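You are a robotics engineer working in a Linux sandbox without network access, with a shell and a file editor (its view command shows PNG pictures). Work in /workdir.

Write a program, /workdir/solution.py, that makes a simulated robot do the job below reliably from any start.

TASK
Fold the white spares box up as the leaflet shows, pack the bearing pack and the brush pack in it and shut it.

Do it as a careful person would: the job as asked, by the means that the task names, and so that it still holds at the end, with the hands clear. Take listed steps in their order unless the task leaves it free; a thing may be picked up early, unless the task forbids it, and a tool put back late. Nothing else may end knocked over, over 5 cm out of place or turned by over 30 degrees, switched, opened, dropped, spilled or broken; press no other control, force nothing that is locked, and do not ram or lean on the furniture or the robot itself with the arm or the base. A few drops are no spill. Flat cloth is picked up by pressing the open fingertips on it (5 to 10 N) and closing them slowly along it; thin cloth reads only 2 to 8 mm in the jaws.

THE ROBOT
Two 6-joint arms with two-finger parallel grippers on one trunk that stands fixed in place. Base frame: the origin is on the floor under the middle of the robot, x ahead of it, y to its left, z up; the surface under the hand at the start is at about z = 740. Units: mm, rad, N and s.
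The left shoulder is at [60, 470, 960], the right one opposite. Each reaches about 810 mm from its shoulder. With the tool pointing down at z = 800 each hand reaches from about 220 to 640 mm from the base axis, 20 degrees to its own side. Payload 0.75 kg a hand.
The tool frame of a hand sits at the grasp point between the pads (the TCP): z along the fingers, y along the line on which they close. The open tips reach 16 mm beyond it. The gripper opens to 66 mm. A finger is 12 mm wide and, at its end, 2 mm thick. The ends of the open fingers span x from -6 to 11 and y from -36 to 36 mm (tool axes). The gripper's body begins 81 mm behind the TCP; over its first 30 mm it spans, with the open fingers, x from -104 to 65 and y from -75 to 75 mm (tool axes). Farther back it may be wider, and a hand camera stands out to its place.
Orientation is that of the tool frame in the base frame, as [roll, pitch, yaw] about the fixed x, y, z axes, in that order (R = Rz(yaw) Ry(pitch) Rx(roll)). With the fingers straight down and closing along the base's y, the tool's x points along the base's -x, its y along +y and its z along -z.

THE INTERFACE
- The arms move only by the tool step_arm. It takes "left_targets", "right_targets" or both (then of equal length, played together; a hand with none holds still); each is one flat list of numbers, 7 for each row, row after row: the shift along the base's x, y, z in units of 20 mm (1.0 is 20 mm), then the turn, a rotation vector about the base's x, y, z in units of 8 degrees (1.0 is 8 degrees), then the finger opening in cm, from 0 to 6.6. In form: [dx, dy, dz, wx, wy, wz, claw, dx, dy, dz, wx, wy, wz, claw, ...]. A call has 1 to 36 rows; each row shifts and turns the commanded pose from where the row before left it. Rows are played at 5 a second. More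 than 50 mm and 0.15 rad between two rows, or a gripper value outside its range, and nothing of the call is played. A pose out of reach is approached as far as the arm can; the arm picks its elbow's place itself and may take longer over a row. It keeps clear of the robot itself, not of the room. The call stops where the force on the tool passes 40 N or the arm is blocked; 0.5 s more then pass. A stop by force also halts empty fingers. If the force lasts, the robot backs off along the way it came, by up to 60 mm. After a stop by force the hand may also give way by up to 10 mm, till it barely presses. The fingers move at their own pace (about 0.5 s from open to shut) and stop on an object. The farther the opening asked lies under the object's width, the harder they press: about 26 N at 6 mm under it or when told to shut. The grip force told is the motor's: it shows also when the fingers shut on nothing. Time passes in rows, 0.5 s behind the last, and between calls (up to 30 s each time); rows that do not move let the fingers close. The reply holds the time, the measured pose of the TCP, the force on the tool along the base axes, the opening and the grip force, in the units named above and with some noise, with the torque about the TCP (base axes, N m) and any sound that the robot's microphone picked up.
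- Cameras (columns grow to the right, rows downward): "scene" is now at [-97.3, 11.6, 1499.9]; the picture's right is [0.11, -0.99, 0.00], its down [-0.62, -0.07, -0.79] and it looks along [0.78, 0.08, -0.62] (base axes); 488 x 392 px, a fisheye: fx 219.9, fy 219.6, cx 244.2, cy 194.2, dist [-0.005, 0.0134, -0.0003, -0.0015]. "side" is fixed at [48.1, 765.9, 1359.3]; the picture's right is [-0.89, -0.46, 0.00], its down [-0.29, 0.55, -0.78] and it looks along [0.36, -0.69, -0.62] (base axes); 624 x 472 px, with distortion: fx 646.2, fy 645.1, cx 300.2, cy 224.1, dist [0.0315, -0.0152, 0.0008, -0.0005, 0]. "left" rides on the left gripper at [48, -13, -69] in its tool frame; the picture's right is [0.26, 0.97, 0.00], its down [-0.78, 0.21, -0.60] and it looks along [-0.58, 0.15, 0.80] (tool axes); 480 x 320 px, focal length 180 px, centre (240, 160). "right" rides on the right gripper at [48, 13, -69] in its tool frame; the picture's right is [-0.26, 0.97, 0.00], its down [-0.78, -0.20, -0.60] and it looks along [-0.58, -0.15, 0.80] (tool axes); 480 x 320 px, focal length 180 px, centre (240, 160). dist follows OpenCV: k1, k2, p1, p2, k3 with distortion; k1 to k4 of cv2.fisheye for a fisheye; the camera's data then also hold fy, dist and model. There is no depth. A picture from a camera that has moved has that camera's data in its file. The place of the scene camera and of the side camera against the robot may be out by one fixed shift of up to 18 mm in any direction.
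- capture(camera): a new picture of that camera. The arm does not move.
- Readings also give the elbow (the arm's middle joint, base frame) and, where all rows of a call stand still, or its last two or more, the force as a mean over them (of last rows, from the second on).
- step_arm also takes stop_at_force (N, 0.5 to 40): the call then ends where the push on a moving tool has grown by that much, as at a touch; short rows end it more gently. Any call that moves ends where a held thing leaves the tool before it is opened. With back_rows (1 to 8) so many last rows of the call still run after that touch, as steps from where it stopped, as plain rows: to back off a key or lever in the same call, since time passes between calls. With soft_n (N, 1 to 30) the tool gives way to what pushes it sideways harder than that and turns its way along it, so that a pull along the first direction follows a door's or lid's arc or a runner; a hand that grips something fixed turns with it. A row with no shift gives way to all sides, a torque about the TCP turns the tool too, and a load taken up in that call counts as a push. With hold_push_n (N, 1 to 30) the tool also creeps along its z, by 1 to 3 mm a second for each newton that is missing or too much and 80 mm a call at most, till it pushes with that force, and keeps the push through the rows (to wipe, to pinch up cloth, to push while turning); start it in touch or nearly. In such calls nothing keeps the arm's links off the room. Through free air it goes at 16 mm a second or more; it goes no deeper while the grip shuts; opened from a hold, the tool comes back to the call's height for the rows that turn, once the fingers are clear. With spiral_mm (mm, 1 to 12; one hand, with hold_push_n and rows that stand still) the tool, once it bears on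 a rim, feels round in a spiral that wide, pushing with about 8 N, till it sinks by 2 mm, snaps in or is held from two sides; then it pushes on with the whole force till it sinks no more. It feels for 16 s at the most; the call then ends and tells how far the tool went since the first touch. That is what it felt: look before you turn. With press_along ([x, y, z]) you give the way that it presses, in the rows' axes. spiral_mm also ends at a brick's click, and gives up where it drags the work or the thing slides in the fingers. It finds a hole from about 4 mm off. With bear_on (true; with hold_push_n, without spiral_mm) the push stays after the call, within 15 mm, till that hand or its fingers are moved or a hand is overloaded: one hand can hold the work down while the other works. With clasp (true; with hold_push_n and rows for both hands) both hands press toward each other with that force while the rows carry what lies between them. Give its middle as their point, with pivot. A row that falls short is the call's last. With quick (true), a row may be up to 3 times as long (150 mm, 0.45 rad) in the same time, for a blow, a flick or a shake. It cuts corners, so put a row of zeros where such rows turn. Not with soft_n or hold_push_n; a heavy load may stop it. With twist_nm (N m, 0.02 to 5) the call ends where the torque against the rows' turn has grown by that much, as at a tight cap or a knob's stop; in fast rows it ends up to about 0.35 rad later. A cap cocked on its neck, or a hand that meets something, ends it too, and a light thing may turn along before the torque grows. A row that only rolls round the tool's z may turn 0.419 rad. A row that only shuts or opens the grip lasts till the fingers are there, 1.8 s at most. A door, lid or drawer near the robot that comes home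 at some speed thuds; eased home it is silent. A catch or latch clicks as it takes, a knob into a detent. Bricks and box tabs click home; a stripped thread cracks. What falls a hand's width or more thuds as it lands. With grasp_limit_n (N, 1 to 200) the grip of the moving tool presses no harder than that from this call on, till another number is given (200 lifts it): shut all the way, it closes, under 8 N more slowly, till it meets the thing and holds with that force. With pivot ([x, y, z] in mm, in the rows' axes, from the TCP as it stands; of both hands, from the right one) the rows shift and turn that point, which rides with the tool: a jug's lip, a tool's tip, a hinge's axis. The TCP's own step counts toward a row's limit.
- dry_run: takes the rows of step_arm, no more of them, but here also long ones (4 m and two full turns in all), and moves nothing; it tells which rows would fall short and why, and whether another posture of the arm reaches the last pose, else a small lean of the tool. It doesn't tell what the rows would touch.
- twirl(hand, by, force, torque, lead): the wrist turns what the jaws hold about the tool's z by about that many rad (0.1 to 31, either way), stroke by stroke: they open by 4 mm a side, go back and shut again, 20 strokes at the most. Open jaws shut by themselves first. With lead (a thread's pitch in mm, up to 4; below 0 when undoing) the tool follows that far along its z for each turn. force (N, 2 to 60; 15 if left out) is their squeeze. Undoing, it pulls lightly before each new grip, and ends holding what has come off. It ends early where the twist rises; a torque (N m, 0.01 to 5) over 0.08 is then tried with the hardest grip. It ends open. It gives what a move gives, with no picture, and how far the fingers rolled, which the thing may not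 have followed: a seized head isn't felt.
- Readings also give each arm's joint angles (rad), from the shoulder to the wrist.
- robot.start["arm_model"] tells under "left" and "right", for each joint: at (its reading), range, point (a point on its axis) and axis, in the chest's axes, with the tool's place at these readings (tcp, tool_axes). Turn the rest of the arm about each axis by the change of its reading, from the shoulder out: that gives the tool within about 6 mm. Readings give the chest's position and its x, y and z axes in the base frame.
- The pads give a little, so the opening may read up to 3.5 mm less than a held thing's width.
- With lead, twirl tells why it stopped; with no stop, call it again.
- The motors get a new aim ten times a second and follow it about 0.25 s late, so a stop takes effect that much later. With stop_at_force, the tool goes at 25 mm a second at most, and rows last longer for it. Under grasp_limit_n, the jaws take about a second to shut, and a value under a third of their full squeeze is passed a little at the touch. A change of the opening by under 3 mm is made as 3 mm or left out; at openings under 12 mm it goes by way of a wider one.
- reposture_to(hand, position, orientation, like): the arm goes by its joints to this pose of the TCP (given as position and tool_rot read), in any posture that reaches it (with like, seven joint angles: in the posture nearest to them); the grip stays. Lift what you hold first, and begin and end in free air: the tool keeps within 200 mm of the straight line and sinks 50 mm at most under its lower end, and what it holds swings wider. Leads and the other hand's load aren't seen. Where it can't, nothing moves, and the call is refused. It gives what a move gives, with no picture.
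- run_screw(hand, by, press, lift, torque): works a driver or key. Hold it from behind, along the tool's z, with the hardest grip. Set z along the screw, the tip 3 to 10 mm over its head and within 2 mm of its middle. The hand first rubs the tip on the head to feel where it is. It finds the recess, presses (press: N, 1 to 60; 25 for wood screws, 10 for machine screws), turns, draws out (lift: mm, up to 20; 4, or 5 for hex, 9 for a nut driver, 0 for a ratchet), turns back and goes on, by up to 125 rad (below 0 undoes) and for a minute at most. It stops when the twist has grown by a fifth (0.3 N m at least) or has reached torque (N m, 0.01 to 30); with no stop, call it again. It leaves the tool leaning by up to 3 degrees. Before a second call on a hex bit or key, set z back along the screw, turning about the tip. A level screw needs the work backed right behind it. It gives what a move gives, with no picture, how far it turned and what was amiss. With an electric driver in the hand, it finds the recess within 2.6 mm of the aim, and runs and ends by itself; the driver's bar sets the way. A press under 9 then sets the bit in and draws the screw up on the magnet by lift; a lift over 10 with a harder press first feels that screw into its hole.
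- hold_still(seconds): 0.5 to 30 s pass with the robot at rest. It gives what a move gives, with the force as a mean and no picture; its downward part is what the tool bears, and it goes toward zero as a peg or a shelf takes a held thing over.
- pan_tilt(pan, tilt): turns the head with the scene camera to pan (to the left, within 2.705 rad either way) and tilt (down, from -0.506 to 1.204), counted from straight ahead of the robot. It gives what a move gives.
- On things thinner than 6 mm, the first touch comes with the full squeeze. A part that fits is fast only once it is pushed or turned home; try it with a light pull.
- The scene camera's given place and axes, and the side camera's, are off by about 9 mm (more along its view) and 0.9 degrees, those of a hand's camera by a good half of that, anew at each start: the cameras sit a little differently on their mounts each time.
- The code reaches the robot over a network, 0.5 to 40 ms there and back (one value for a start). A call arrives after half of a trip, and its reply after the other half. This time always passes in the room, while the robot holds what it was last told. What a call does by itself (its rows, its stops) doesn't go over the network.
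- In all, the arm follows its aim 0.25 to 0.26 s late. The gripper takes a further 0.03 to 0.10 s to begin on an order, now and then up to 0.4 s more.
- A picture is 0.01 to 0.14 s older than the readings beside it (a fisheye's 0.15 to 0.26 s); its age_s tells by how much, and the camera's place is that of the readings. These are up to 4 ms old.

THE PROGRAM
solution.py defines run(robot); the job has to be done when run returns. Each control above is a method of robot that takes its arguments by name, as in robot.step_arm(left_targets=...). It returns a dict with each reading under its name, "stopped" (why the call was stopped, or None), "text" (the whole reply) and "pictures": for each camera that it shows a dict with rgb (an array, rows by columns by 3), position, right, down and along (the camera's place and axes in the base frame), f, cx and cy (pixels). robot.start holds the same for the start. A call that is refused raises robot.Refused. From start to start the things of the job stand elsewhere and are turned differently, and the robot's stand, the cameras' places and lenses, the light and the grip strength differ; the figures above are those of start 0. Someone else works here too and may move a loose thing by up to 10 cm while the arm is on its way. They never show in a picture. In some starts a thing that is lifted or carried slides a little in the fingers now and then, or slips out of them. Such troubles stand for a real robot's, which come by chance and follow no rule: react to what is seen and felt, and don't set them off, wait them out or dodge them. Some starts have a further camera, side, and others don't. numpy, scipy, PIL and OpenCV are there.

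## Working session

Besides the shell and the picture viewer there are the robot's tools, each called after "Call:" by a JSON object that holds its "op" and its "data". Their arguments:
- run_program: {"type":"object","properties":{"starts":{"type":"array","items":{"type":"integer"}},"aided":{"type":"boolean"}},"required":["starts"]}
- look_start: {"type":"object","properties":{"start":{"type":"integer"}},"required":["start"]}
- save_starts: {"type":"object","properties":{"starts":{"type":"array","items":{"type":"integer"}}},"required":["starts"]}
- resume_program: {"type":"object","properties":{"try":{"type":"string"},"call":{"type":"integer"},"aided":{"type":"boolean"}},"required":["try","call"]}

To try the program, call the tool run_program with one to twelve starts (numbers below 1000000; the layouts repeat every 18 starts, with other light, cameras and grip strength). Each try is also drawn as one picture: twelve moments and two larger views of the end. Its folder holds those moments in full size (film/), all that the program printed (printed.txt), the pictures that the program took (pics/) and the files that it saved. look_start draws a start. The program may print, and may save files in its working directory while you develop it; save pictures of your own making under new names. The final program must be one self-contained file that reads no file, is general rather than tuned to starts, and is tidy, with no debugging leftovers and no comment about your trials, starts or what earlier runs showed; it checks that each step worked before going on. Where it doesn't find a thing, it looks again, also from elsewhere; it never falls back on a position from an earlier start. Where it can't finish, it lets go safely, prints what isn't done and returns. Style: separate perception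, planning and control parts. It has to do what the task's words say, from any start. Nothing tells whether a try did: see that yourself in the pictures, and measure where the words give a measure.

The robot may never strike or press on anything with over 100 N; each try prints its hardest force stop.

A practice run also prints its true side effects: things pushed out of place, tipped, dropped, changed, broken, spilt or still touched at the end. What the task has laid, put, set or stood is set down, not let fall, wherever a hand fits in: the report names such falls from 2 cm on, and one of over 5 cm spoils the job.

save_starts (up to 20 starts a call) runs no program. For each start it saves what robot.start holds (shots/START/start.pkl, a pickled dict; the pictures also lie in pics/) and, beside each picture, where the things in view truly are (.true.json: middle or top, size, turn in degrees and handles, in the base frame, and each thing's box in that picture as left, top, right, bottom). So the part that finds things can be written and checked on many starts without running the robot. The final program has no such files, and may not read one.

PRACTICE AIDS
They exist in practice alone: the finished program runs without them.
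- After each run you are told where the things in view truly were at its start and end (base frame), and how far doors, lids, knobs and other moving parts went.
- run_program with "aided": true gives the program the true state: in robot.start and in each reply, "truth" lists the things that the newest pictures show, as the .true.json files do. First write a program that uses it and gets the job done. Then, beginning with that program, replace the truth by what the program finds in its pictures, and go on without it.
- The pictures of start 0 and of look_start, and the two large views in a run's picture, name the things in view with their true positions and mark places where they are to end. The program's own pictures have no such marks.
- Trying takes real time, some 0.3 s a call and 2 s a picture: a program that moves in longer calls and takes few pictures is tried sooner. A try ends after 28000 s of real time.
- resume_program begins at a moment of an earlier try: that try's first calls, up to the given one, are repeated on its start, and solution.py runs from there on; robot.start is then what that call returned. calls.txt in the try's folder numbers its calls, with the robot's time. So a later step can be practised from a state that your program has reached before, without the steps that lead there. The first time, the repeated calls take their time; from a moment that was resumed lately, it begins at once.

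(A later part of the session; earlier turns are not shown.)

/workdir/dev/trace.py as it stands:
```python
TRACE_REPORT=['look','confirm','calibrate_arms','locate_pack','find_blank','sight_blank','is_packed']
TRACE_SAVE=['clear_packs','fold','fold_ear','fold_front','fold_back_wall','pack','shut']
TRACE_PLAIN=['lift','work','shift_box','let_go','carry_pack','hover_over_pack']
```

```bash
cd /workdir && cat src/a_geometry.py src/a_model.py
```

```text
"""Folds the white spares box, packs the bearing pack and the brush pack in it and shuts it.

Units are mm, rad and N; names that end in _deg and the box's fold angles are in degrees.
The box frame has its origin on the table under the middle of the box's floor, with x toward
the box's right side, y toward its lid and z up.
"""
import copy
import itertools

import cv2
import numpy as np
from scipy.ndimage import map_coordinates
from scipy.optimize import least_squares
from scipy.spatial.transform import Rotation

SIDES = ("left", "right")
X, Y, Z = np.eye(3)


class Failure(Exception):
    """A step of the job that could not be done."""


# ------------------------------------------------------------------------------------------------
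# Geometry and arm kinematics
# ------------------------------------------------------------------------------------------------

def unit(vector):
    vector = np.asarray(vector, float)
    return vector / np.linalg.norm(vector)


def turn(rotvec):
    return cv2.Rodrigues(np.asarray(rotvec, float))[0]


def rotvec_of(matrix):
    return Rotation.from_matrix(matrix).as_rotvec()


def wrap(angle):
    return (angle + np.pi) % (2 * np.pi) - np.pi


def make_pose(rotation=np.eye(3), position=(0, 0, 0)):
    pose = np.eye(4)
    pose[:3, :3], pose[:3, 3] = rotation, position
    return pose


def inverse(pose):
    return make_pose(pose[:3, :3].T, -pose[:3, :3].T @ pose[:3, 3])


def apply(pose, points):
    return np.asarray(points, float) @ pose[:3, :3].T + pose[:3, 3]


def nudged(pose, step):
    """The pose shifted by step[:3] and turned about its own origin by the vector step[3:]."""
    return make_pose(turn(step[3:]) @ pose[:3, :3], pose[:3, 3] + step[:3])


def step_between(start, end):
    return np.r_[end[:3, 3] - start[:3, 3], rotvec_of(end[:3, :3] @ start[:3, :3].T)]


def flat_pose(x, y, yaw, z):
    return make_pose(turn(Z * yaw), (x, y, z))


def yaw_of(pose):
    return np.arctan2(pose[1, 0], pose[0, 0])


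def turned_like(pose, model):
    """The pose, or the pose turned half round, whichever is nearer to the model."""
    return pose if pose[:3, 0] @ model[:3, 0] > 0 else pose @ flat_pose(0, 0, np.pi, 0)


SHOULDERS = {"left": np.array([60.0, 470.0, 960.0]), "right": np.array([60.0, -470.0, 960.0])}
JOINT_SIGNS = {"left": np.array([-1, 1, 1, -1, 1, -1]), "right": np.ones(6)}
JOINT_LOW = np.array([-3.054, -1.815, 0.035, -3.054, -1.832, -3.054])
JOINT_HIGH = np.array([3.054, 1.221, 3.106, 3.054, 2.199, 3.054])
UPPER_ARM, FOREARM, HAND_LENGTH = np.array([60.0, 0.0, 300.0]), 300.0, 199.8
TOOL_AXES = np.array([[0.0, 0.0, 1.0], [0.0, 1.0, 0.0], [-1.0, 0.0, 0.0]])
TIP_REACH = 16.0


def arm_chain(side, q):
    """The tool's pose, and each joint's axis and a point on it."""
    shoulder = SHOULDERS[side]
    waist = turn(Z * q[0])
    elbow = shoulder + waist @ turn(Y * q[1]) @ UPPER_ARM
    forearm = waist @ turn(Y * (q[1] + q[2] - np.pi / 2))
    wrist = elbow + forearm[:, 0] * FOREARM
    rolled = forearm @ turn(X * q[3])
    tool = rolled @ turn(Y * q[4]) @ turn(X * q[5]) @ TOOL_AXES
    axes = np.array([Z, waist[:, 1], waist[:, 1], forearm[:, 0], rolled[:, 1], tool[:, 2]])
    points = np.array([shoulder, shoulder, elbow, wrist, wrist, wrist])
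    return make_pose(tool, wrist + tool[:, 2] * HAND_LENGTH), axes, points


def tool_pose(side, q):
    return arm_chain(side, q)[0]


def joint_angles(side, pose, like=None):
    """Inverse kinematics with the elbow up; None where the wrist is out of reach."""
    wrist = pose[:3, 3] - pose[:3, 2] * HAND_LENGTH - SHOULDERS[side]
    upper, out, far = np.linalg.norm(UPPER_ARM), np.hypot(*wrist[:2]), np.linalg.norm(wrist)
    cosine = (upper ** 2 + far ** 2 - FOREARM ** 2) / (2 * upper * far)
    if abs(cosine) > 1:
        return None
    heading = np.arctan2(wrist[1], wrist[0])
    rise = np.arctan2(wrist[2], out) + np.arccos(cosine)
    lean = np.pi / 2 - rise - np.arctan2(UPPER_ARM[0], UPPER_ARM[2])
    dip = -np.arctan2(wrist[2] - upper * np.sin(rise), out - upper * np.cos(rise))
    rest = (turn(Z * heading) @ turn(Y * dip)).T @ pose[:3, :3] @ TOOL_AXES.T
    q = np.array([heading, lean, dip - lean + np.pi / 2, np.arctan2(rest[1, 0], -rest[2, 0]),
                  np.arccos(np.clip(rest[0, 0], -1, 1)), np.arctan2(rest[0, 1], rest[0, 2])])
    if like is not None:
        flipped = np.r_[q[:3], wrap(q[3] + np.pi), -q[4], wrap(q[5] + np.pi)]
        if np.abs(flipped - like).sum() < np.abs(q - like).sum():
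            return flipped
    return q


def tip_pose(tip, along, across):
    """The tool's pose with the fingertips at tip, the fingers along one way and closing across."""
    along = unit(along)
    across = unit(across - along * np.dot(across, along))
    rotation = np.column_stack([np.cross(across, along), across, along])
    return make_pose(rotation, np.asarray(tip, float) - TIP_REACH * along)


def tip_of(pose):
    return pose[:3, 3] + TIP_REACH * pose[:3, 2]


# ------------------------------------------------------------------------------------------------
# Models of the box, the packs and the hands
# ------------------------------------------------------------------------------------------------

TABLE_Z, BOARD, RIM_SPACING = 740.0, 2.9, 6.0
PACK_SIZES = {"bearing pack": np.array([100.0, 48.0, 17.0]), "brush pack": np.array([84.0, 42.0, 17.0])}


def mirrored(half):
    return half + [(-x, y) for x, y in half[::-1]]


class Panel:
    """One panel of the blank: its outline when flat, and the crease that joins it to its parent."""

    def __init__(self, parent, hinge, outward, outline, flip=(1, 1)):
        self.parent = parent
        self.hinge = np.r_[np.multiply(hinge, flip), BOARD / 2]
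        self.outward = np.r_[np.multiply(outward, flip), 0.0]
        self.axis = np.cross(self.outward, Z)
        self.outline = np.multiply(outline, flip, dtype=float)[::flip[0] * flip[1]]
        self.depth = ((self.outline - self.hinge[:2]) @ self.outward[:2]).max()
        self.sides = np.roll(self.outline, -1, 0) - self.outline
        self.normals = np.c_[self.sides[:, 1], -self.sides[:, 0]] / np.linalg.norm(self.sides, axis=1)[:, None]
        self.limits = (self.outline * self.normals).sum(1)

    def outside(self, points):
        """How far points of the flat blank lie outside the panel; negative inside."""
        return (points[..., :2] @ self.normals.T - self.limits).max(-1)


def blank_panels():
    """All panels, parents first. Outlines are convex and run counter-clockwise."""
    panels = {"floor": Panel(None, (0, 0), (1, 0), mirrored([(81.5, -81.6), (81.5, 81.6)]))}
    for name, hinge, outward, parent, half in (
            ("front wall", -81.6, -1, "floor", [(83, -136.7), (83, -81.6)]),
            ("wall top", -136.7, -1, "front wall", [(79.5, -143.4), (79.5, -136.7)]),
            ("inner wall", -143.4, -1, "wall top", [(76.5, -198), (79.5, -143.4)]),
            ("back wall", 81.6, 1, "floor", [(82, 81.6), (82, 136.5)]),
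            ("lid", 136.5, 1, "back wall", [(77, 136.5), (77, 290)]),
            ("lid flap", 290, 1, "lid", [(73.5, 290), (61.5, 338)])):
        panels[name] = Panel(parent, (0, hinge), (0, outward), mirrored(half))
    for side, x in (("left", -1), ("right", 1)):
        panels[f"{side} side"] = Panel(
            "floor", (81.5, 0), (1, 0), [(81.5, -79.5), (137.5, -79.5), (137.5, 79.5), (81.5, 79.5)], (x, 1))
        panels[f"{side} lid wing"] = Panel(
            "lid", (77, 214), (1, 0),
            [(77, 143), (90, 149), (100, 158), (112, 175), (124.5, 196), (124.5, 266), (77, 285)], (x, 1))
        panels[f"{side} tab"] = Panel(
            "inner wall", (44, -198), (0, -1), [(29, -201.5), (60, -201.5), (62, -198), (27, -198)], (x, 1))
        for end, y in (("front", -1), ("back", 1)):
            panels[f"{side} {end} ear"] = Panel(
                f"{side} side", (110, 78.3), (0, 1),
                [(85, 78.3), (135.5, 78.3), (135.5, 119), (125.5, 139), (85, 139)], (x, y))
    return panels


PANELS = blank_panels()


def lineage(name):
    """The panel and all panels between it and the floor."""
    return [name] + lineage(PANELS[name].parent) if name else []


def panel_poses(angles):
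    """For each panel, the motion in the box frame that takes it from flat to these fold angles."""
    poses = {None: np.eye(4)}
    for name, panel in PANELS.items():
        poses[name] = poses[panel.parent]
        if angles.get(name):
            rotation = turn(panel.axis * np.radians(angles[name]))
            poses[name] = poses[name] @ make_pose(rotation, panel.hinge - rotation @ panel.hinge)
    return poses


class Rim:
    """Points along a panel's outline, with their outward normals and whether the board is cut there."""

    def __init__(self, name):
        panel, points, normals = PANELS[name], [], []
        for start, side, normal in zip(panel.outline, panel.sides, panel.normals):
            length = np.linalg.norm(side)
            if length > 8:
                shares = np.linspace(3, length - 3, max(2, int(length / RIM_SPACING))) / length
                points += [np.r_[start + share * side, 0] for share in shares]
                normals += [np.r_[normal, 0]] * len(shares)
        self.points, self.normals = np.array(points), np.array(normals)
        beyond = self.points + 1.5 * self.normals
        self.cut = np.all([other.outside(beyond) > 0 for other in PANELS.values()], axis=0)


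RIMS = {name: Rim(name) for name in PANELS}


class Box:
    """Where the box stands and how far each of its creases is folded."""

    def __init__(self, pose, angles=()):
        self.pose, self.angles = pose, dict.fromkeys(PANELS, 0.0)
        self.angles.update(angles)

    def folded(self, angles):
        return Box(self.pose, {**self.angles, **angles})

    def corners(self):
        """Each panel's corners in the base frame."""
        poses = panel_poses(self.angles)
        return [apply(self.pose @ poses[name], np.c_[panel.outline, np.full(len(panel.outline), BOARD)])
                for name, panel in PANELS.items()]

    def rim_points(self, names=PANELS):
        poses = panel_poses(self.angles)
        return np.vstack([apply(self.pose @ poses[name], RIMS[name].points + Z * BOARD) for name in names])


def cuboid_corners(size):
    """The corners of a cuboid that stands centred on the origin."""
    return np.array(list(itertools.product((-0.5, 0.5), (-0.5, 0.5), (0, 1)))) * size


def hand_blocks(side, opening):
    """Blocks that enclose a hand, as (low corner, high corner) in the tool frame."""
    camera = -13 if side == "left" else 13
    blocks = [((-20, -77, 90), (28, 77, 116)), ((20, camera - 14, 83), (64, camera + 14, 112)),
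              ((-42, -24, 100), (24, 24, 152)), ((-118, -26, 114), (-42, 26, 156)),
              ((-32, -32, 152), (32, 32, 235))]
    for low, high in ((0, 8), (8, 18), (18, 32), (32, 50), (50, 90)):
        middle = (low + high) / 2
        wide, inner, outer = 6 + 0.33 * middle, opening / 2 + 0.085 * middle, opening / 2 + 2 + min(middle / 2, 25)
        blocks += [((-wide, inner, low), (wide, outer, high)), ((-wide, -outer, low), (wide, -inner, high))]
    return np.sort(np.array(blocks, float) * [1, 1, -1] + [0, 0, TIP_REACH], axis=1)


def outside_blocks(blocks, points):
    """The distance from each point to the nearest block; negative inside."""
    beyond = np.maximum(blocks[:, 0] - points[..., None, :], points[..., None, :] - blocks[:, 1])
    return (np.linalg.norm(np.maximum(beyond, 0), axis=-1) + np.minimum(beyond.max(-1), 0)).min(-1)


def block_points(blocks):
    """For each block, its corners and the middles between them."""
    shares = np.array(list(itertools.product((0, 0.5, 1), repeat=3)))
    return blocks[:, None, 0] + shares * (blocks[:, None, 1] - blocks[:, None, 0])
```

```bash
cd /workdir && cat src/b_perception.py
```

```text
# ------------------------------------------------------------------------------------------------
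# Perception: cameras and colours
# ------------------------------------------------------------------------------------------------

CAMERA_MOUNTS = {
    "left": make_pose(Rotation.from_matrix(np.array(
        [[0.2559, 0.9667, 0.0], [-0.7759, 0.2055, -0.5965], [-0.5767, 0.1526, 0.8026]]).T).as_matrix(),
        (47.9, -12.6, -70.2)),
    "right": make_pose(Rotation.from_matrix(np.array(
        [[-0.2559, 0.9667, 0.0], [-0.7759, -0.2055, -0.5965], [-0.5767, -0.1526, 0.8026]]).T).as_matrix(),
        (47.8, 12.7, -68.8))}
# Joint offsets, the camera's shift and turn on its mount, and a shift of the whole arm.
CALIBRATION_SPREAD = np.array([0.03] * 3 + [0.08] * 3 + [6.0] * 3 + [0.008] * 3 + [2.0] * 3)


def true_tool_pose(side, q, calibration):
    pose = tool_pose(side, q + calibration[:6])
    pose[:3, 3] += calibration[12:15]
    return pose


def true_camera_pose(side, q, calibration):
    return true_tool_pose(side, q, calibration) @ nudged(CAMERA_MOUNTS[side], calibration[6:12])


class View:
    """A white-balanced picture with its lens and its camera's pose."""

    def __init__(self, picture, pose=None):
        axes = np.array([picture["right"], picture["down"], picture["along"]], float).T
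        self.pose = make_pose(Rotation.from_matrix(axes).as_matrix(), picture["position"]) if pose is None else pose
        self.focal = np.array([picture["f"], picture.get("fy", picture["f"])])
        self.centre = np.array([picture["cx"], picture["cy"]])
        self.fisheye = picture["dist"] if picture.get("model") == "fisheye" else None
        self.image = cv2.GaussianBlur(picture["rgb"].astype(np.float32), (0, 0), 0.7)
        brightness = self.image.sum(2)
        self.image /= np.maximum(np.median(self.image[brightness >= np.percentile(brightness, 96)], 0), 1)

    def balance_on(self, box):
        """Takes the white from the brighter half of the board, where the picture shows it."""
        middles = [(corners + corners.mean(0)) / 2 for corners in box.corners()]
        colours = self.colours(self.project(np.vstack(middles)))
        colours = colours[is_board(colours)]
        if len(colours) >= 12:
            self.image /= np.median(colours[colours.sum(1) >= np.median(colours.sum(1))], 0)

    def blank_out(self, solids):
        """Marks as unknown what is dark within these convex solids, each given by points on it."""
        hidden = np.zeros(self.image.shape[:2], np.uint8)
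        for pixels in self.project(solids):
            pixels = pixels[np.isfinite(pixels[:, 0])]
            if len(pixels) > 2:
                cv2.fillConvexPoly(hidden, cv2.convexHull(np.int32(np.clip(pixels, -9000, 9000))), 1)
        hidden &= (self.image.max(2) < 0.6) & ~is_table(self.image)
        hidden = cv2.morphologyEx(hidden, cv2.MORPH_OPEN, np.ones((3, 3), np.uint8))
        self.image[cv2.dilate(hidden, np.ones((5, 5), np.uint8)) > 0] = np.nan

    def project(self, points):
        local = apply(inverse(self.pose), points)
        plane, depth = local[..., :2], local[..., 2:]
        if self.fisheye is None:
            return plane / np.where(depth > 5, depth, np.nan) * self.focal + self.centre
        radius = np.linalg.norm(plane, axis=-1, keepdims=True) + 1e-9
        angle = np.arctan2(radius, depth)
        bent = angle * np.polyval([*self.fisheye[::-1], 1], angle ** 2)
        return plane / radius * bent * self.focal + self.centre

    def colours(self, pixels):
        """The colours at these pixels; NaN outside the picture."""
        pixels = np.nan_to_num(pixels, nan=-9.0)
        return np.stack([map_coordinates(self.image[..., k], [pixels[..., 1], pixels[..., 0]],
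                                         order=1, cval=np.nan) for k in range(3)], -1)

    def top_view(self, xs, ys):
        """The picture laid onto the table's plane; rows run along x and columns along y."""
        grid = np.stack([*np.meshgrid(xs, ys, indexing="ij"), np.full((len(xs), len(ys)), TABLE_Z)], -1)
        return np.nan_to_num(self.colours(self.project(grid)))

    def onto_table(self, points):
        """The places on the table that these points hide."""
        eye = self.pose[:3, 3]
        drop = np.maximum(eye[2] - points[:, 2:], 20)
        return eye[:2] + (points[:, :2] - eye[:2]) * (eye[2] - TABLE_Z) / drop


def is_board(colours):
    red, blue = colours[..., 0], colours[..., 2]
    return (red < 1.22 * blue) & (blue < 1.25 * red) & (blue > 0.36)


def is_table(colours):
    red, green, blue = np.moveaxis(colours, -1, 0)
    return (red > 1.3 * blue) & (red > 1.08 * green) & (red > 0.2) & (blue > 0.35 * red)


def is_pack(name, colours):
    red, green, blue = np.moveaxis(colours, -1, 0)
    if name == "bearing pack":
        return (blue > 1.35 * red) & (blue > 1.15 * green) & (blue > 0.2)
    return (green > 1.75 * blue) & (green > 0.74 * red) & (red > green) & (green > 0.25)


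# ------------------------------------------------------------------------------------------------
# Perception: the box's place and folds from its edges
# ------------------------------------------------------------------------------------------------

def find_box(view, box, yaws):
    """Searches the table for a box folded like this one; gives it and its match (1 at best)."""
    cell, half = 4.0, 100
    xs, ys = np.arange(-250, 1150, cell), np.arange(-850, 950, cell)
    top = view.top_view(xs, ys)
    contrast = is_board(top).astype(np.float32) - is_table(top)
    best = (-1.0, box)
    for yaw in yaws:
        turned = Box(flat_pose(*box.pose[:2, 3], yaw, box.pose[2, 3]), box.angles)
        shapes = [view.onto_table(corners) for corners in turned.corners()]
        middle = (np.vstack(shapes).min(0) + np.vstack(shapes).max(0)) / 2
        inside = np.zeros((2 * half + 1,) * 2, np.uint8)
        for shape in shapes:
            cv2.fillConvexPoly(inside, np.int32(((shape - middle)[:, ::-1] / cell + half) * 16), 1, shift=4)
        inner = inside - cv2.erode(inside, np.ones((13, 13), np.uint8))
        rim = cv2.dilate(inside, np.ones((9, 9), np.uint8)) - inside
        score = cv2.matchTemplate(contrast, np.float32(inner / inner.sum() - rim / rim.sum()) / 2, cv2.TM_CCORR)
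        row, column = np.unravel_index(score.argmax(), score.shape)
        if score[row, column] > best[0]:
            turned.pose[:2, 3] += np.array([xs[row + half], ys[column + half]]) - middle
            best = (float(score[row, column]), turned)
    return best[1], best[0]


def first_hits(poses, eye, points):
    """Where the rays from the eye through points first meet the board (1 at the point), in the box frame."""
    first = np.full(len(points), np.inf)
    for name, panel in PANELS.items():
        to_flat = inverse(poses[name])
        origin = apply(to_flat, eye)
        rays = apply(to_flat, points) - origin
        for level in (0.0, BOARD):
            share = (level - origin[2]) / (rays[:, 2] + 1e-9)
            hit = (share > 0) & (panel.outside(origin + share[:, None] * rays) < 0)
            first = np.where(hit, np.minimum(first, share), first)
    return first


class Edges:
    """The places where a view should show a white face end, and where it does within reach pixels."""

    def __init__(self, view, box, reach):
        poses = panel_poses(box.angles)
        eye = apply(inverse(box.pose), view.pose[:3, 3])
        parts = []
        for name in PANELS:
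            rim, pose = RIMS[name], poses[name]
            upper = apply(inverse(pose), eye)[2] > BOARD / 2
            parts.append((apply(pose, rim.points + Z * BOARD * upper), rim.normals @ pose[:3, :3].T,
                          np.tile(pose[:3, 2], (len(rim.cut), 1)), rim.cut, np.full(len(rim.cut), name)))
        points, outward, face, cut, owners = map(np.concatenate, zip(*parts))
        along = np.cross(face, outward)
        away = np.cross(along, points - eye)
        away *= (np.sign((away * outward).sum(1)) / np.linalg.norm(away, axis=1))[:, None]
        distance = np.linalg.norm(points - eye, axis=1)
        pixel = distance / view.focal[0]
        hits = first_hits(poses, eye, np.vstack([points + k * pixel[:, None] * away for k in (0, -2, 2.5)]))
        at, inside, beyond = hits.reshape(3, -1)
        cut_width = cut * BOARD * ((eye - points) * outward).sum(1) / distance / pixel
        shown = (np.minimum(at, inside) > 1 - 12 / distance) & np.isfinite(inside)
        self.lined = (cut_width > 1.2) & np.isfinite(beyond)
        keep = shown & (self.lined | np.isinf(beyond))
        self.lined, self.owners, self.points, self.away = (v[keep] for v in (self.lined, owners, points, away))
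        self.poses, self.eye = poses, eye
        pixels, ahead, aside = (view.project(apply(box.pose, self.points + step))
                                for step in (0, along[keep], self.away))
        normal = (ahead - pixels)[:, ::-1] * [-1, 1]
        self.spacing = RIM_SPACING * np.linalg.norm(normal, axis=1)
        normal /= np.linalg.norm(normal, axis=1)[:, None]
        gain = ((aside - pixels) * normal).sum(1)
        self.pixels, self.normal, self.gain = pixels, normal * np.sign(gain)[:, None], np.abs(gain)
        self.search(view, reach)

    def search(self, view, reach):
        """Finds the strongest drop from white to table or cut edge along each normal."""
        offsets = np.arange(-reach - 4.5, reach + 4.6, 0.5)
        profile = view.colours(self.pixels[:, None] + offsets[:, None] * self.normal[:, None])
        white = np.nan_to_num(profile[..., 2] - 0.5 * profile[..., 0])
        board, table = is_board(profile), is_table(profile)
        fall = white[:, 7:-9] - white[:, 9:-7]
        fits = board[:, 3:-13] & (table[:, 14:-2] | table[:, 16:] | self.lined[:, None] & board[:, 16:])
        strength = (fall * fits)[:, 1:-1]
        peak = (strength * np.exp(-0.5 * (offsets[9:-9] / reach) ** 2)).argmax(1)
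        before, top, after = (fall[np.arange(len(peak)), peak + k] for k in range(3))
        between = np.clip((before - after) / (before - 2 * top + after - 1e-6), -2, 2)
        self.shift = offsets[9:-9][peak] + 0.25 * between
        self.found = strength.max(1, initial=0) > 0.025
        middle = len(offsets) // 2
        self.clear = (board | table)[:, [middle - 6, middle + 8]].all(1)

    @property
    def agreeing(self):
        return self.found & (np.abs(self.shift) < 1.5)

    @property
    def opposing(self):
        return self.clear & ~self.agreeing & ~self.lined

    def cells(self, chosen):
        """For each chosen point, the number of the small square of the picture that it lies in."""
        return np.unique(np.int32(self.pixels[chosen] // 4) @ [1, 4096], return_inverse=True)[1]

    def evidence(self):
        """The length of picture edges that the model explains, less that of its edges that are missing."""
        length = np.minimum(self.spacing, 8)
        explained = np.bincount(self.cells(self.found), (length * np.exp(-(self.shift / 2) ** 2))[self.found])
        return np.minimum(explained, 8).sum() - length[self.clear & ~self.found].sum()

    def slopes(self, names):
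        """Pixels along the normals per unit of the box's x, y, yaw, these folds and the camera's pose."""
        columns = [self.away[:, 0], self.away[:, 1], np.cross(self.points, self.away)[:, 2]]
        for name in names:
            pose, panel = self.poses[name], PANELS[name]
            moved = np.isin(self.owners, [other for other in PANELS if name in lineage(other)])
            swing = np.cross(self.points - apply(pose, panel.hinge), self.away) @ (pose[:3, :3] @ panel.axis)
            columns.append(moved * np.radians(swing))
        camera = -np.c_[self.away, np.cross(self.points - self.eye, self.away)]
        return np.c_[np.column_stack(columns), camera] * self.gain[:, None]


class Fit:
    """The box and the views' cameras, moved till the model's edges lie on those in the pictures.

    The spreads tell how far the box's place, each named fold and the cameras may be off.
    The views' poses are changed in place.
    """

    def __init__(self, views, box, place_spread, fold_spreads, camera_spread):
        self.box, self.names = box, list(fold_spreads)
        self.shared = 3 + len(self.names)
        self.spreads = np.r_[place_spread, place_spread, place_spread / 200, list(fold_spreads.values()),
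                             np.tile(camera_spread * np.array([1, 1, 1, 0.004, 0.004, 0.004]), len(views))]
        self.change = np.zeros(len(self.spreads))
        widest = max(place_spread, camera_spread, *fold_spreads.values())
        for reach in (36, 26, 18, 12, 8, 5, 3, 3):
            if reach <= max(2.5 * widest, 5):
                self.improve(views, reach)
        self.edges = [Edges(view, self.box, 3) for view in views]
        self.agreeing = sum(len(set(edges.cells(edges.agreeing))) for edges in self.edges)
        self.opposing = sum(len(set(edges.cells(edges.opposing))) for edges in self.edges)

    @property
    def good(self):
        return self.agreeing >= 30 and self.opposing < 0.4 * self.agreeing

    def improve(self, views, reach):
        slopes, shifts = [], []
        for index, view in enumerate(views):
            edges = Edges(view, self.box, reach)
            own = edges.slopes(self.names)[edges.found]
            rows = np.zeros((len(own), len(self.spreads)))
            rows[:, :self.shared] = own[:, :-6]
            rows[:, self.shared + 6 * index:][:, :6] = own[:, -6:]
            slopes.append(rows * self.spreads)
            shifts.append(edges.shift[edges.found])
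        slopes, shifts = np.vstack(slopes), np.concatenate(shifts)
        step = np.zeros(len(self.spreads))
        for scale in np.geomspace(reach / 2, max(0.6, reach / 6), 5):
            weighted = slopes.T / (1 + ((shifts - slopes @ step) / scale) ** 2) / max(1, scale) ** 2
            self.information = weighted @ slopes + np.eye(len(step))
            step = np.linalg.solve(self.information, weighted @ shifts - self.change)
        self.change += step
        step = step * self.spreads
        for view, nudge in zip(views, step[self.shared:].reshape(-1, 6)):
            view.pose = self.box.pose @ nudged(inverse(self.box.pose) @ view.pose, nudge)
        self.box = Box(self.box.pose @ flat_pose(*step[:3], 0), self.box.angles)
        for name, more in zip(self.names, step[3:]):
            self.box.angles[name] += more

    def doubt(self, name):
        """The standard error of a fitted fold, in degrees."""
        index = 3 + self.names.index(name)
        return np.sqrt(np.linalg.inv(self.information)[index, index]) * self.spreads[index]

    def seen_from(self, view, camera, spot):
        """The box's level pose if the view was taken from this camera pose, true near a spot on the table."""
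        tilted = camera @ inverse(view.pose) @ self.box.pose
        local = apply(inverse(self.box.pose), spot)
        pose = flat_pose(0, 0, yaw_of(tilted), self.box.pose[2, 3])
        pose[:2, 3] = (apply(tilted, local) - apply(pose, local))[:2]
        return pose

    def camera_information(self):
        """What the last view alone tells about its camera's pose."""
        return (self.information[-6:, -6:] - 0.99 * np.eye(6)) / np.outer(self.spreads[-6:], self.spreads[-6:])


def best_folds(views, box, ranges):
    """The angles within these ranges at which the box explains the views best, and their lead over others."""
    grid = np.array(list(itertools.product(*(np.arange(low, high + 1, 2.0 + len(ranges))
                                             for low, high in ranges.values()))))
    scores = np.array([sum(Edges(view, box.folded(dict(zip(ranges, angles))), 3).evidence() for view in views)
                       for angles in grid])
    scores -= np.minimum(np.abs(grid - [box.angles[name] for name in ranges]).max(1) / 4, 6)
    best = grid[scores.argmax()]
    return dict(zip(ranges, best)), scores.max() - scores[np.abs(grid - best).max(1) > 10].max()


def calibrate(sightings, box, calibrations):
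    """Fits both arms' calibrations and the box's pose to (side, joints, camera pose, information)."""
    count = len(CALIBRATION_SPREAD)
    wobble = np.diag(np.array([0.5] * 3 + [0.003] * 3) ** 2)
    weights = [np.linalg.cholesky(np.linalg.inv(0.5 * np.linalg.inv(information) + wobble)).T
               for *_, information in sightings]

    def unpack(values):
        arms = {side: values[4 + k * count:4 + (k + 1) * count] * CALIBRATION_SPREAD
                for k, side in enumerate(SIDES)}
        return flat_pose(values[0], values[1], values[2] / 200, values[3]), arms

    def misses(values):
        pose, arms = unpack(values)
        to_box = inverse(pose)
        seen = [weight @ step_between(camera, to_box @ true_camera_pose(side, q, arms[side]))
                for (side, q, camera, _), weight in zip(sightings, weights)]
        return np.concatenate([*seen, values[4:], (values[:2] - box[:2, 3]) / 15, [(values[3] - TABLE_Z) / 2]])

    start = np.concatenate([[box[0, 3], box[1, 3], yaw_of(box) * 200, box[2, 3]],
                            *(calibrations[side] / CALIBRATION_SPREAD for side in SIDES)])
    fit = least_squares(misses, start, loss="soft_l1", f_scale=2.0, max_nfev=12, x_scale="jac")
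    return *unpack(fit.x), np.linalg.norm(fit.fun[:6 * len(sightings)].reshape(-1, 6), axis=1)


# ------------------------------------------------------------------------------------------------
# Perception: the packs and the table
# ------------------------------------------------------------------------------------------------

def shape_moments(polygon):
    """The middle, the direction of the long axis and the area of a polygon's convex hull."""
    moments = cv2.moments(cv2.convexHull(np.float32(polygon)))
    area = max(moments["m00"], 1e-6)
    axis = np.arctan2(2 * moments["mu11"], moments["mu20"] - moments["mu02"]) / 2
    return np.array([moments["m10"], moments["m01"]]) / area, axis, area


def find_pack(view, name, low, high, cell, level=TABLE_Z):
    """The pose of a pack that lies at level between two corners of the table; None if it isn't seen."""
    xs, ys = np.arange(low[0], high[0], cell), np.arange(low[1], high[1], cell)
    mask = np.uint8(is_pack(name, view.top_view(xs, ys)))
    mask = cv2.morphologyEx(mask, cv2.MORPH_CLOSE, np.ones((int(12 / cell) | 1,) * 2, np.uint8))
    mask = cv2.morphologyEx(mask, cv2.MORPH_OPEN, np.ones((int(6 / cell) | 1,) * 2, np.uint8))
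    best = (0.45, None)
    for contour in cv2.findContours(mask, cv2.RETR_EXTERNAL, cv2.CHAIN_APPROX_SIMPLE)[0]:
        middle, axis, area = shape_moments(contour[:, 0, ::-1] * cell + [xs[0], ys[0]])
        place, yaw = middle, axis
        for _ in range(3):
            corners = apply(flat_pose(*place, yaw, level), cuboid_corners(PACK_SIZES[name]))
            drawn_middle, drawn_axis, drawn_area = shape_moments(view.onto_table(corners))
            place, yaw = place + 0.9 * (middle - drawn_middle), yaw + wrap(2 * (axis - drawn_axis)) / 2
        likeness = min(area / drawn_area, drawn_area / area)
        if likeness > best[0]:
            best = (likeness, flat_pose(*place, wrap(2 * yaw) / 2, level))
    return best[1]


class Table:
    """The free part of the table: x from its front edge to what stands at the back, y from its right edge."""

    def __init__(self, view, blank):
        cell = 4.0
        xs, ys = np.arange(180, 900, cell), np.arange(-700, 400, cell)
        top = view.top_view(xs, ys)
        bare = is_table(top)
        front = bare[:, (ys > -400) & (ys < 300)].mean(1)
        self.near = xs[np.argmax(np.minimum(front[:-3], front[3:]) > 0.2)] + 12
        right = bare[(xs > self.near + 20) & (xs < self.near + 250)].mean(0)
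        self.right = ys[np.argmax(np.minimum(right[:-5], right[5:]) > 0.4)]
        other = np.uint8(~bare & (top.min(2) > 0.5))
        for corners in blank.corners():
            outline = np.int32((corners[:, 1::-1] - [ys[0], xs[0]]) / cell)
            cv2.fillConvexPoly(other, outline, 0)
            cv2.polylines(other, [outline], True, 0, 7)
        other = cv2.morphologyEx(other, cv2.MORPH_OPEN, np.ones((5, 5), np.uint8))
        rows, columns = np.nonzero(other[:, ys > -300] & (xs > self.near + 250)[:, None])
        self.ys, self.far = ys[ys > -300], np.full((ys > -300).sum(), xs[-1])
        np.minimum.at(self.far, columns, xs[rows])

    def room_behind(self, points):
        """How far these points lie in front of what stands at the back of the table."""
        return (np.interp(points[:, 1], self.ys, self.far) - points[:, 0]).min()
```

```bash
cd /workdir && cat src/c_control.py; cat dev/build.py; cat dev/lg.sh; ls dev tmp | head -80
```

```text
# ------------------------------------------------------------------------------------------------
# Control: soft arms with joint friction, moved along paths of true tool poses
# ------------------------------------------------------------------------------------------------

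FRICTION_BAND = np.array([2.5, 20.5, 9.0, 3.0, 5.0, 3.0]) / 1000      # how far a joint trails
JOINT_STIFFNESS = np.array([165.0, 200.0, 350.0, 57.0, 130.0, 10.0]) * 1000     # N mm per rad
ELBOW_LOAD, WRIST_LOAD, HAND_MOMENT = 8.7, 6.4, 490.0      # weight that the motors don't make up for
FRICTION_PUSH = 6.0      # what the joints' friction adds to the reading of a push
MAX_ROWS, ROW_SHIFT, ROW_TURN = 36, 48.0, 0.145


class Arm:
    """One arm: its readings, its calibration and the pose that it is believed to be told."""

    def __init__(self, side, reply):
        self.side = side
        self.calibration = np.zeros(len(CALIBRATION_SPREAD))
        self.read(reply)
        self.grip = min(self.width, 66.0)
        self.restart()

    def read(self, reply):
        side = self.side
        rough = np.array(reply[side + "_joint angles"])[[0, 1, 3, 4, 5, 6]] * JOINT_SIGNS[side]
        rotation = Rotation.from_euler("xyz", reply[side + "_tool_rot"]).as_matrix()
        fine = joint_angles(side, make_pose(rotation, reply[side + "_position"]), rough)
        self.q = fine if fine is not None and np.abs(fine - rough).max() < 0.03 else rough
        self.width = reply[side + "_width"]
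        self.squeeze = reply[side + "_finger_force"]
        self.force = np.array(reply[side + "_force"])

    @property
    def pose(self):
        return true_tool_pose(self.side, self.q, self.calibration)

    @property
    def target(self):
        return true_tool_pose(self.side, self.goal, self.calibration)

    @property
    def lag(self):
        return np.linalg.norm(tip_of(self.pose) - tip_of(self.target))

    def joints_for(self, pose, like=None):
        """The readings at which the tool truly has this pose; None where there are none."""
        shifted = make_pose(pose[:3, :3], pose[:3, 3] - self.calibration[12:15])
        q = joint_angles(self.side, shifted, like)
        if q is None:
            return None
        q = q - self.calibration[:6]
        return q if (q > JOINT_LOW).all() and (q < JOINT_HIGH).all() else None

    def command_for(self, q, drive, push):
        """The pose to command so that the joints come to q and the fingertips push as asked."""
        pose, axes, points = arm_chain(self.side, q)
        torque = np.cross(axes, tip_of(pose) - points) @ push
        levers = ELBOW_LOAD * (points[2] - np.vstack([points[:2], [points[2]] * 4])) \
            + WRIST_LOAD * (points[3] - points) + HAND_MOMENT * pose[:3, 2]
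        torque += np.cross(axes, levers) @ Z
        return tool_pose(self.side, q + FRICTION_BAND * drive + torque / JOINT_STIFFNESS)

    def drive_along(self, q, direction):
        """Which way each joint has to overcome its friction to shift the tool along direction."""
        pose, axes, points = arm_chain(self.side, q)
        jacobian = np.vstack([np.cross(axes, pose[:3, 3] - points).T, axes.T])
        return np.clip(np.linalg.lstsq(jacobian, np.r_[5 * unit(direction), 0, 0, 0], rcond=1e-5)[0] / 0.002, -1, 1)

    def rows_to(self, q, grip, push, drive):
        """Advances the goal by one step and gives the row that commands it."""
        self.goal, self.grip, self.push, self.drive = q, grip, push, drive
        aim = self.command_for(q, self.drive, push)
        step, self.aim = step_between(self.aim, aim), aim
        return np.r_[step[:3] / 20, step[3:] / np.radians(8), grip / 10]

    def settle_aim(self, share):
        """Corrects the believed command by what the readings show in free air."""
        seen = self.command_for(self.q, self.drive, self.push)
        self.aim = nudged(self.aim, share * step_between(self.aim, seen))

    def trim_push(self):
        """Corrects the believed command by how much harder the hand presses than it is meant to."""
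        way = unit(self.push)
        felt = way * (-self.force @ way - FRICTION_PUSH)
        self.aim = nudged(self.aim, step_between(*(self.command_for(self.goal, self.drive, push) for push in (self.push, felt))))

    def restart(self):
        """Takes up the readings as the goal, as after a call that was cut short."""
        self.goal, self.drive, self.push = self.q.copy(), np.zeros(6), np.zeros(3)
        self.aim = self.command_for(self.q, self.drive, self.push)


class Waypoint:
    """A true tool pose, with the opening and the push to have there; None keeps what was.

    speed is in mm a row. drag is the way that a pressing hand is to overcome its joints' friction.
    """

    def __init__(self, pose=None, grip=None, push=None, speed=30.0, by_joints=False, rows=1, drag=None, fixed=False):
        self.pose, self.grip, self.push, self.drag, self.fixed = pose, grip, push, drag, fixed
        self.speed, self.by_joints, self.rows = speed, by_joints, rows

    def changed(self, **values):
        point = copy.copy(self)
        vars(point).update(values)
        return point

    def placed(self, frame):
        """The waypoint in the base frame, if it was given in this frame."""
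        if self.fixed:
            return self
        return self.changed(pose=None if self.pose is None else frame @ self.pose,
                            push=None if self.push is None else frame[:3, :3] @ self.push)


class Hands:
    """Plays waypoints on both arms."""

    def __init__(self, robot):
        self.robot = robot
        self.arms = {side: Arm(side, robot.start) for side in SIDES}
        self.clicks, self.lost_hold = 0, False

    def __getitem__(self, side):
        return self.arms[side]

    def move(self, free=True, options=None, **paths):
        """Moves the named hands through their waypoints together; tells if all rows were played."""
        steps = {side: self.steps(self.arms[side], path) for side, path in paths.items()}
        count = max(len(track) for track in steps.values())
        rows = {side: [] for side in steps}
        for index in range(count):
            new = {side: self.arms[side].rows_to(*track[min(index, len(track) - 1)])
                   for side, track in steps.items()}
            parts = max(int(max(np.linalg.norm(row[:3]) * 20 / ROW_SHIFT,
                                np.linalg.norm(row[3:6]) * np.radians(8) / ROW_TURN)) + 1
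                        for row in new.values())
            for side, row in new.items():
                rows[side] += [np.r_[row[:6] / parts, row[6]]] * parts
        done = self.play(rows, options or {})
        for side in paths:
            if not done:
                self.arms[side].restart()
            elif free is True or (free and side in free):
                self.arms[side].settle_aim(0.6)
        return done

    def play(self, rows, options):
        for first in range(0, max(map(len, rows.values())), MAX_ROWS):
            reply = self.robot.step_arm(**options, **{
                side + "_targets": np.ravel(track[first:first + MAX_ROWS]).tolist()
                for side, track in rows.items()})
            self.take_in(reply)
            if reply["stopped"] or "out of reach" in reply["text"]:
                return False
        return True

    def wait(self, seconds):
        self.take_in(self.robot.hold_still(seconds=seconds))

    def take_in(self, reply):
        for arm in self.arms.values():
            arm.read(reply)
        self.clicks += reply["text"].count("click")
        self.lost_hold = "left the tool" in reply["text"]

    @staticmethod
    def steps(arm, path):
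        """One (joints, opening, push) for each row along the waypoints."""
        q, grip, push, drive = arm.goal, arm.grip, arm.push, arm.drive
        steps = []
        for point in path if isinstance(path, list) else [path]:
            start = true_tool_pose(arm.side, q, arm.calibration)
            end = start if point.pose is None else point.pose
            step = step_between(start, end)
            first_grip, grip = grip, grip if point.grip is None else point.grip
            first_push, push = push, push if point.push is None else np.asarray(point.push, float)
            first, last = q, arm.joints_for(end, None if point.by_joints else q)
            if last is None:
                raise Failure(f"the {arm.side} hand can't reach {end[:3, 3].round()}")
            swing = np.abs(last - first).max() if point.by_joints else np.linalg.norm(step[3:])
            count = int(np.ceil(max(point.rows, np.linalg.norm(step[:3]) / point.speed, swing / 0.12)))
            first_drive = drive
            for share in np.arange(1, count + 1) / count:
                before = q
                if point.by_joints:
                    q = first + share * (last - first)
                else:
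                    q = arm.joints_for(nudged(start, share * step), q)
                if q is None:
                    raise Failure(f"the {arm.side} hand can't get to {end[:3, 3].round()}")
                if point.drag is None:
                    drive = np.clip(drive + (q - before) / 0.002, -1, 1)
                else:
                    drive = first_drive + share * (arm.drive_along(last, point.drag) - first_drive)
                steps.append((q, first_grip + share * (grip - first_grip), first_push + share * (push - first_push), drive))
        return steps

    def close_in(self, sides, tolerance=1.5, tries=3):
        """Repeats the last free goal until the readings agree with it."""
        for _ in range(tries):
            late = {}
            for side in sides:
                arm = self.arms[side]
                if arm.lag > tolerance:
                    arm.drive = np.clip(arm.drive + (arm.goal - arm.q) / 0.002, -1, 1)
                    late[side] = Waypoint()
            if not late:
                return
            self.move(**late)
#!/usr/bin/env python
# usage: build.py final | dev [stop=..] [resume=run:n] [skip=k] [exp=file]
import sys,glob
src=''.join(open(f).read() for f in sorted(glob.glob('/workdir/src/*.py')))
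if sys.argv[1]=='dev':
    o=dict(a.split('=',1) for a in sys.argv[2:])
    res=None
    if 'resume' in o: res=[(x.split(':')[0],int(x.split(':')[1])) for x in o['resume'].split(',')]
    src+=f"\nSTOP={o.get('stop')!r}; RESUME={res!r}; SKIP={int(o.get('skip',0))}\n"+open('/workdir/dev/trace.py').read()+open('/workdir/dev/wrap.py').read()
    if 'exp' in o: src+=open(o['exp']).read()
open('/workdir/solution.py','w').write(src); compile(src,'s','exec')
#!/bin/bash
# lg.sh run [from-call] [to-call] [v]
d=$(ls -d /workdir/runs/$1 | head -1)
awk -v a=${2:-0} -v b=${3:-99999} '{n=substr($1,2)+0; if (substr($1,1,1)!="#" || (n>=a && n<=b)) print}' $d/log.txt | sed -E 's/ r[0-9]+ +/ /; s/ +/ /g; s/\[ /[/g; s/\.\]/]/g; s/\. / /g' | if [ -z "$4" ]; then grep -v -e ' free ' -e ' TOUCH ' -e sight_blank -e '-- work' -e locate_pack; else cat; fi | cut -c1-230
dev:
__pycache__
build.py
camlib.py
clear.py
dry.py
ed.py
explib.py
grip.py
harness.py
kin.py
lg.sh
lib.py
mont.py
plot.py
reh.sh
rehearse.py
t_track.py
trace.py
wrap.py

tmp:
fits.pkl
flat.py
flat2.py
id.py
id2.py
id3.py
id4.py
id5.py
left.png
m.png
r1.txt
r2.txt
reh_0.txt
reh_12.txt
reh_15.txt
reh_3.txt
reh_6.txt
reh_9.txt
sag.py
sag2.py
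sag3.py
sag4.py
sagdata.pkl
side.png
t1.py
t2.py
t3.py
t4.py
t5.py
t6.py
```

```bash
cd /workdir && cat dev/trace.py dev/wrap.py dev/lib.py; cat tmp/t6.py; ls runs | tail -12
```

```text
TRACE_REPORT=['look','confirm','calibrate_arms','locate_pack','find_blank','sight_blank','is_packed']
TRACE_SAVE=['clear_packs','fold','fold_ear','fold_front','fold_back_wall','pack','shut']
TRACE_PLAIN=['lift','work','shift_box','let_go','carry_pack','hover_over_pack']


# ================= DEV WRAPPER =================
import pickle, time, traceback, glob, os
np.set_printoptions(suppress=True,precision=1,linewidth=220)
SHORT={'left side':'L','right side':'R','left front ear':'LF','right front ear':'RF','left back ear':'LB','right back ear':'RB','front wall':'F','wall top':'T','inner wall':'I','back wall':'B','lid':'D','left lid wing':'LW','right lid wing':'RW','lid flap':'K'}
class Stop(Exception): pass
class Proxy:
    def __init__(s,robot):
        s._r=robot; s.start=robot.start; s.Refused=robot.Refused; s.n=0; s.pics=[]; s.th={}; s.tag=''; s.f=open('log.txt','w'); s.last=robot.start; s.upd(robot.start); s.job=None; s.t0=time.time(); s.rec=[]
    def upd(s,r):
        for t in r.get('truth') or []: s.th[t['name'].replace('white spares box ','')]=dict(t,n=s.n)
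    def log(s,*a): print(f"#{s.n} t{s.last.get('clock',0):.0f} r{time.time()-s.t0:.0f}",*a,file=s.f,flush=True)
    def angles(s): return ' '.join(f"{SHORT.get(n,n)}={t['now']:.0f}" for n,t in s.th.items() if 'now' in t and abs(t['now'])>0.5)
    def truebox(s):
        th=s.th; P={'left side':(-81.5,0),'right side':(81.5,0),'front wall':(0,-81.5),'back wall':(0,81.5),'white spares box':(0,0)}
        ks=[k for k in P if k in th]
        if not ks: return None
        n=max(th[k]['n'] for k in ks); ks=[k for k in ks if th[k]['n']==n]
        if len(ks)<2:
            b=th['white spares box']; return flat_pose(b['centre'][0],b['centre'][1],np.radians(b['yaw']),740)
        A=np.array([P[k] for k in ks]); B=np.array([th[k].get('pivot',th[k]['centre'])[:2] for k in ks])
        a=A-A.mean(0); b=B-B.mean(0); yaw=np.arctan2((a[:,0]*b[:,1]-a[:,1]*b[:,0]).sum(),(a*b).sum())
        return flat_pose(*(B.mean(0)-turn(Z*yaw)[:2,:2]@A.mean(0)),yaw,740)
    def __getattr__(s,name):
        if name.startswith('__'): raise AttributeError(name)
        def call(**k):
            r=getattr(s._r,name)(**k); s.n+=1; s.upd(r)
            if name=='capture':
                j=s.job; c=k['camera']
                s.pics.append(dict(tag=s.tag,cam=c,n=s.n,pic=r['pictures'][c],truth=copy.deepcopy(s.th),box=copy.deepcopy(j.box),scene_pose=j.scene_pose,
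                    arms={h:copy.deepcopy(j.hands[h]) for h in SIDES}))
            elif name!='dry_run':
                s.last=r; s.rec.append((s.n,name,k,{a:b for a,b in r.items() if a not in('pictures','truth')}))
                extra=[l for l in r['text'].split('\n') if not l.startswith(('clock','left_','right_','chest','head','left joints','right joints','stops so far'))]
                if extra: s.log('   !!',*extra)
            return r
        return call
def pstr(P): return '-' if P is None else f"({P[0,3]:.1f},{P[1,3]:.1f},{P[2,3]:.1f},{np.degrees(yaw_of(P)):.1f})"
def plain(o):
    if isinstance(o,(Box,Arm,Table)): return {'__c':type(o).__name__,**{k:plain(v) for k,v in vars(o).items()}}
    if isinstance(o,dict): return {k:plain(v) for k,v in o.items()}
    if isinstance(o,list): return [plain(v) for v in o]
    return o
def unplain(o):
    if isinstance(o,dict):
        d={k:unplain(v) for k,v in o.items()}
        if '__c' in d:
            c=globals()[d.pop('__c')]; x=c.__new__(c); vars(x).update(d); return x
        return d
    if isinstance(o,list): return [unplain(v) for v in o]
    return o
class DevJob(Job):
    depth=0
    def __init__(s,robot):
        r=Proxy(robot); super().__init__(r); r.job=s; s.log=r.log
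        move=s.hands.move
        def logged(free=True,options=None,**paths):
            ok=move(free,options,**paths)
            Ti=inverse(s.box.pose) if s.box else np.eye(4); o=''
            for h in paths:
                a=s.hands[h]; tip=apply(Ti,tip_of(a.pose))
                o+=f" {h[0]} tip{tip} lag{tip-apply(Ti,tip_of(a.target))} F{(Ti[:3,:3]@a.force).round()} w{a.width:.1f}"
            s.log('    ','free' if free else 'TOUCH',o,'|',r.angles() if not free else '', '' if ok else 'STOPPED')
            return ok
        s.hands.move=logged
    def report(s,tag):
        r=s.robot; tb=r.truebox(); d=''
        if tb is not None and s.box is not None: d=str((step_between(tb,s.box.pose)*[1,1,1,57,57,57])[[0,1,2,5]])
        s.log('  >>',tag,pstr(s.box.pose) if s.box else '','err',d,' '.join(f"{SHORT[n]}={a:.0f}/{r.th.get(n,{}).get('now',np.nan):.0f}" for n,a in (s.box.angles.items() if s.box else ()) if n in SHORT and (abs(a)>0.5 or abs(r.th.get(n,{}).get('now',0))>2)))
    def save(s,name):
        s.hands.wait(0.5)
        d={k:v for k,v in vars(s).items() if k not in('robot','hands','planner','log')}
        pickle.dump(plain(dict(job=d,arms=s.hands.arms,clicks=s.hands.clicks,table=s.planner.table,n=s.robot.n,th=s.robot.th)),open(f"ck_{s.robot.n}.pkl",'wb')); s.log('CHECKPOINT',name,'call',s.robot.n)
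    def load(s,run,n):
        d=unplain(pickle.load(open(f'/workdir/runs/{run}/ck_{n}.pkl','rb')))
        vars(s).update(d['job']); s.hands.arms=d['arms']; s.hands.clicks=d['clicks']; s.planner.table=d['table']; s.robot.n=d['n']; s.robot.th=d['th']
    def finish(s):
        pickle.dump(plain(s.robot.pics),open('pics.pkl','wb')); pickle.dump(s.robot.rec,open('rec.pkl','wb'))
def traced(name,report=False,save=False):
    f=getattr(Job,name,None)
    if f is None: return
    def g(s,*a,**k):
        tag=name+' '+' '.join(str(x) for x in a if isinstance(x,(str,int,float)))
        s.robot.tag=tag
        if save:
            if STOP and tag.startswith(STOP): s.save(tag); raise Stop()
            s.save(tag)
        elif not report: s.log('--',tag)
        t=time.process_time()
        try: out=f(s,*a,**k)
        except Failure as e: s.log('  FAIL in',tag,':',e); raise
        if report: s.report(tag+(' cpu%.1f'%(time.process_time()-t))+(' -> '+pstr(out) if isinstance(out,np.ndarray) and out.shape==(4,4) else ''))
        return out
    setattr(DevJob,name,g)
for _n in TRACE_REPORT: traced(_n,report=True)
for _n in TRACE_SAVE: traced(_n,save=True)
for _n in TRACE_PLAIN: traced(_n)
_Fit=Fit.__init__
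def _fit(s,*a,**k):
    _Fit(s,*a,**k)
    if JOB: JOB[0].log('      fit',s.agreeing,s.opposing)
JOB=[]
Fit.__init__=_fit
_run=run
def run(robot):
    job=DevJob(robot); JOB[:]=[job]
    if RESUME:
        clock=lambda r,n:next(x[3]['clock'] for x in pickle.load(open(f'/workdir/runs/{r}/rec.pkl','rb')) if x[0]==n)
        job.load(*min(RESUME,key=lambda c:abs(clock(*c)-robot.start['clock'])))
    try:
        if 'experiment' in globals(): experiment(job)
        else: job.do_all(SKIP)
    except Stop: job.log('STOP')
    except Exception: job.log(traceback.format_exc()[-1500:]); print('EXC')
    job.report('end')
    job.finish()
import glob,pickle,time,sys
for _f in sorted(glob.glob('/workdir/src/*.py')):
    exec(compile(open(_f).read(),_f,'exec'))
np.set_printoptions(suppress=True,precision=1,linewidth=200)
SHORT={'left side':'L','right side':'R','left front ear':'LF','right front ear':'RF','left back ear':'LB','right back ear':'RB','front wall':'F','wall top':'T','inner wall':'I','back wall':'B','lid':'D','left lid wing':'LW','right lid wing':'RW','lid flap':'K'}
LONG={v:k for k,v in SHORT.items()}
def unplain(o):
    if isinstance(o,dict):
        d={k:unplain(v) for k,v in o.items()}
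        if '__c' in d:
            c=globals()[d.pop('__c')]; x=c.__new__(c); vars(x).update(d); return x
        return d
    if isinstance(o,list): return [unplain(v) for v in o]
    return o
def pics(run): return unplain(pickle.load(open(glob.glob(f'/workdir/runs/{run}*')[0]+'/pics.pkl','rb')))
def ck(run,n=None):
    fs=sorted(glob.glob(glob.glob(f'/workdir/runs/{run}*')[0]+f'/ck_{n or "*"}.pkl')); return unplain(pickle.load(open(fs[0],'rb')))
def pstr(P): return '-' if P is None else f"({P[0,3]:.1f},{P[1,3]:.1f},{P[2,3]:.1f},{np.degrees(yaw_of(P)):.1f})"
def mkview(p,scene_pose=None):
    c=p['cam']
    if c=='scene': return View(p['pic'],p['scene_pose'] if scene_pose is None else scene_pose)
    a=p['arms'][c]; return View(p['pic'],true_camera_pose(c,a.q,a.calibration))
def tile(ims,cols,path='/workdir/tmp/m.png'):
    h=max(i.shape[0] for i in ims); w=max(i.shape[1] for i in ims)
    ims=[np.pad(i,((0,h-i.shape[0]),(0,w-i.shape[1]),(0,0))) for i in ims]
    while len(ims)%cols: ims.append(ims[0]*0)
    cv2.imwrite(path,np.vstack([np.hstack(ims[i:i+cols]) for i in range(0,len(ims),cols)]))
def rundir(run): return glob.glob(f'/workdir/runs/{run}')[0]
def pics(run): return unplain(pickle.load(open(rundir(run)+'/pics.pkl','rb')))
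def pic(run,n): return next(p for p in pics(run) if p['n']==n)
def jobview(p):
    v=mkview(p); v.balance_on(p['box'])
    for side in SIDES:
        a=p['arms'][side]; b=hand_blocks(side,a.width); v.blank_out(apply(a.pose,block_points(b[5:] if side==p['cam'] else b)))
    return v
def trueangles(p): return {n:t['now'] for n,t in p['truth'].items() if 'now' in t}
def raw(p,sc=2,g=0.8):
    im=p['pic']['rgb'][...,::-1]; im=np.clip(255*(im/max(np.percentile(im,99.5),1))**g,0,255).astype(np.uint8)
    return cv2.resize(im,None,fx=sc,fy=sc,interpolation=cv2.INTER_CUBIC)
def drawedges(im,e,sc=2):
    for p,a,o,l in zip(e.pixels,e.agreeing,e.opposing,e.lined):
        if np.isfinite(p).all(): cv2.circle(im,tuple(np.int32((p+.5)*sc)),2,((255,255,0) if l else (0,255,0)) if a else (0,0,255) if o else (255,0,255),-1)
    return im
import sys; sys.path.insert(0,'/workdir/dev')
from lib import *
ims=[]
for a in sys.argv[1:]:
    run,n=a.split(':'); p=pic(run,int(n)); im=raw(p,1.4)
    if p['scene_pose'] is not None or p['cam']!='scene':
        v=jobview(p); im=drawedges(im,Edges(v,p['box'],3),1.4)
    cv2.putText(im,a,(5,15),0,0.5,(0,255,255),1); ims.append(im)
tile(ims,2)
044_start7
045_start0
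045_start12
045_start3
045_start7
046_start7
047_start19
047_start20
047_start21
047_start24
047_start30
047_start31
```

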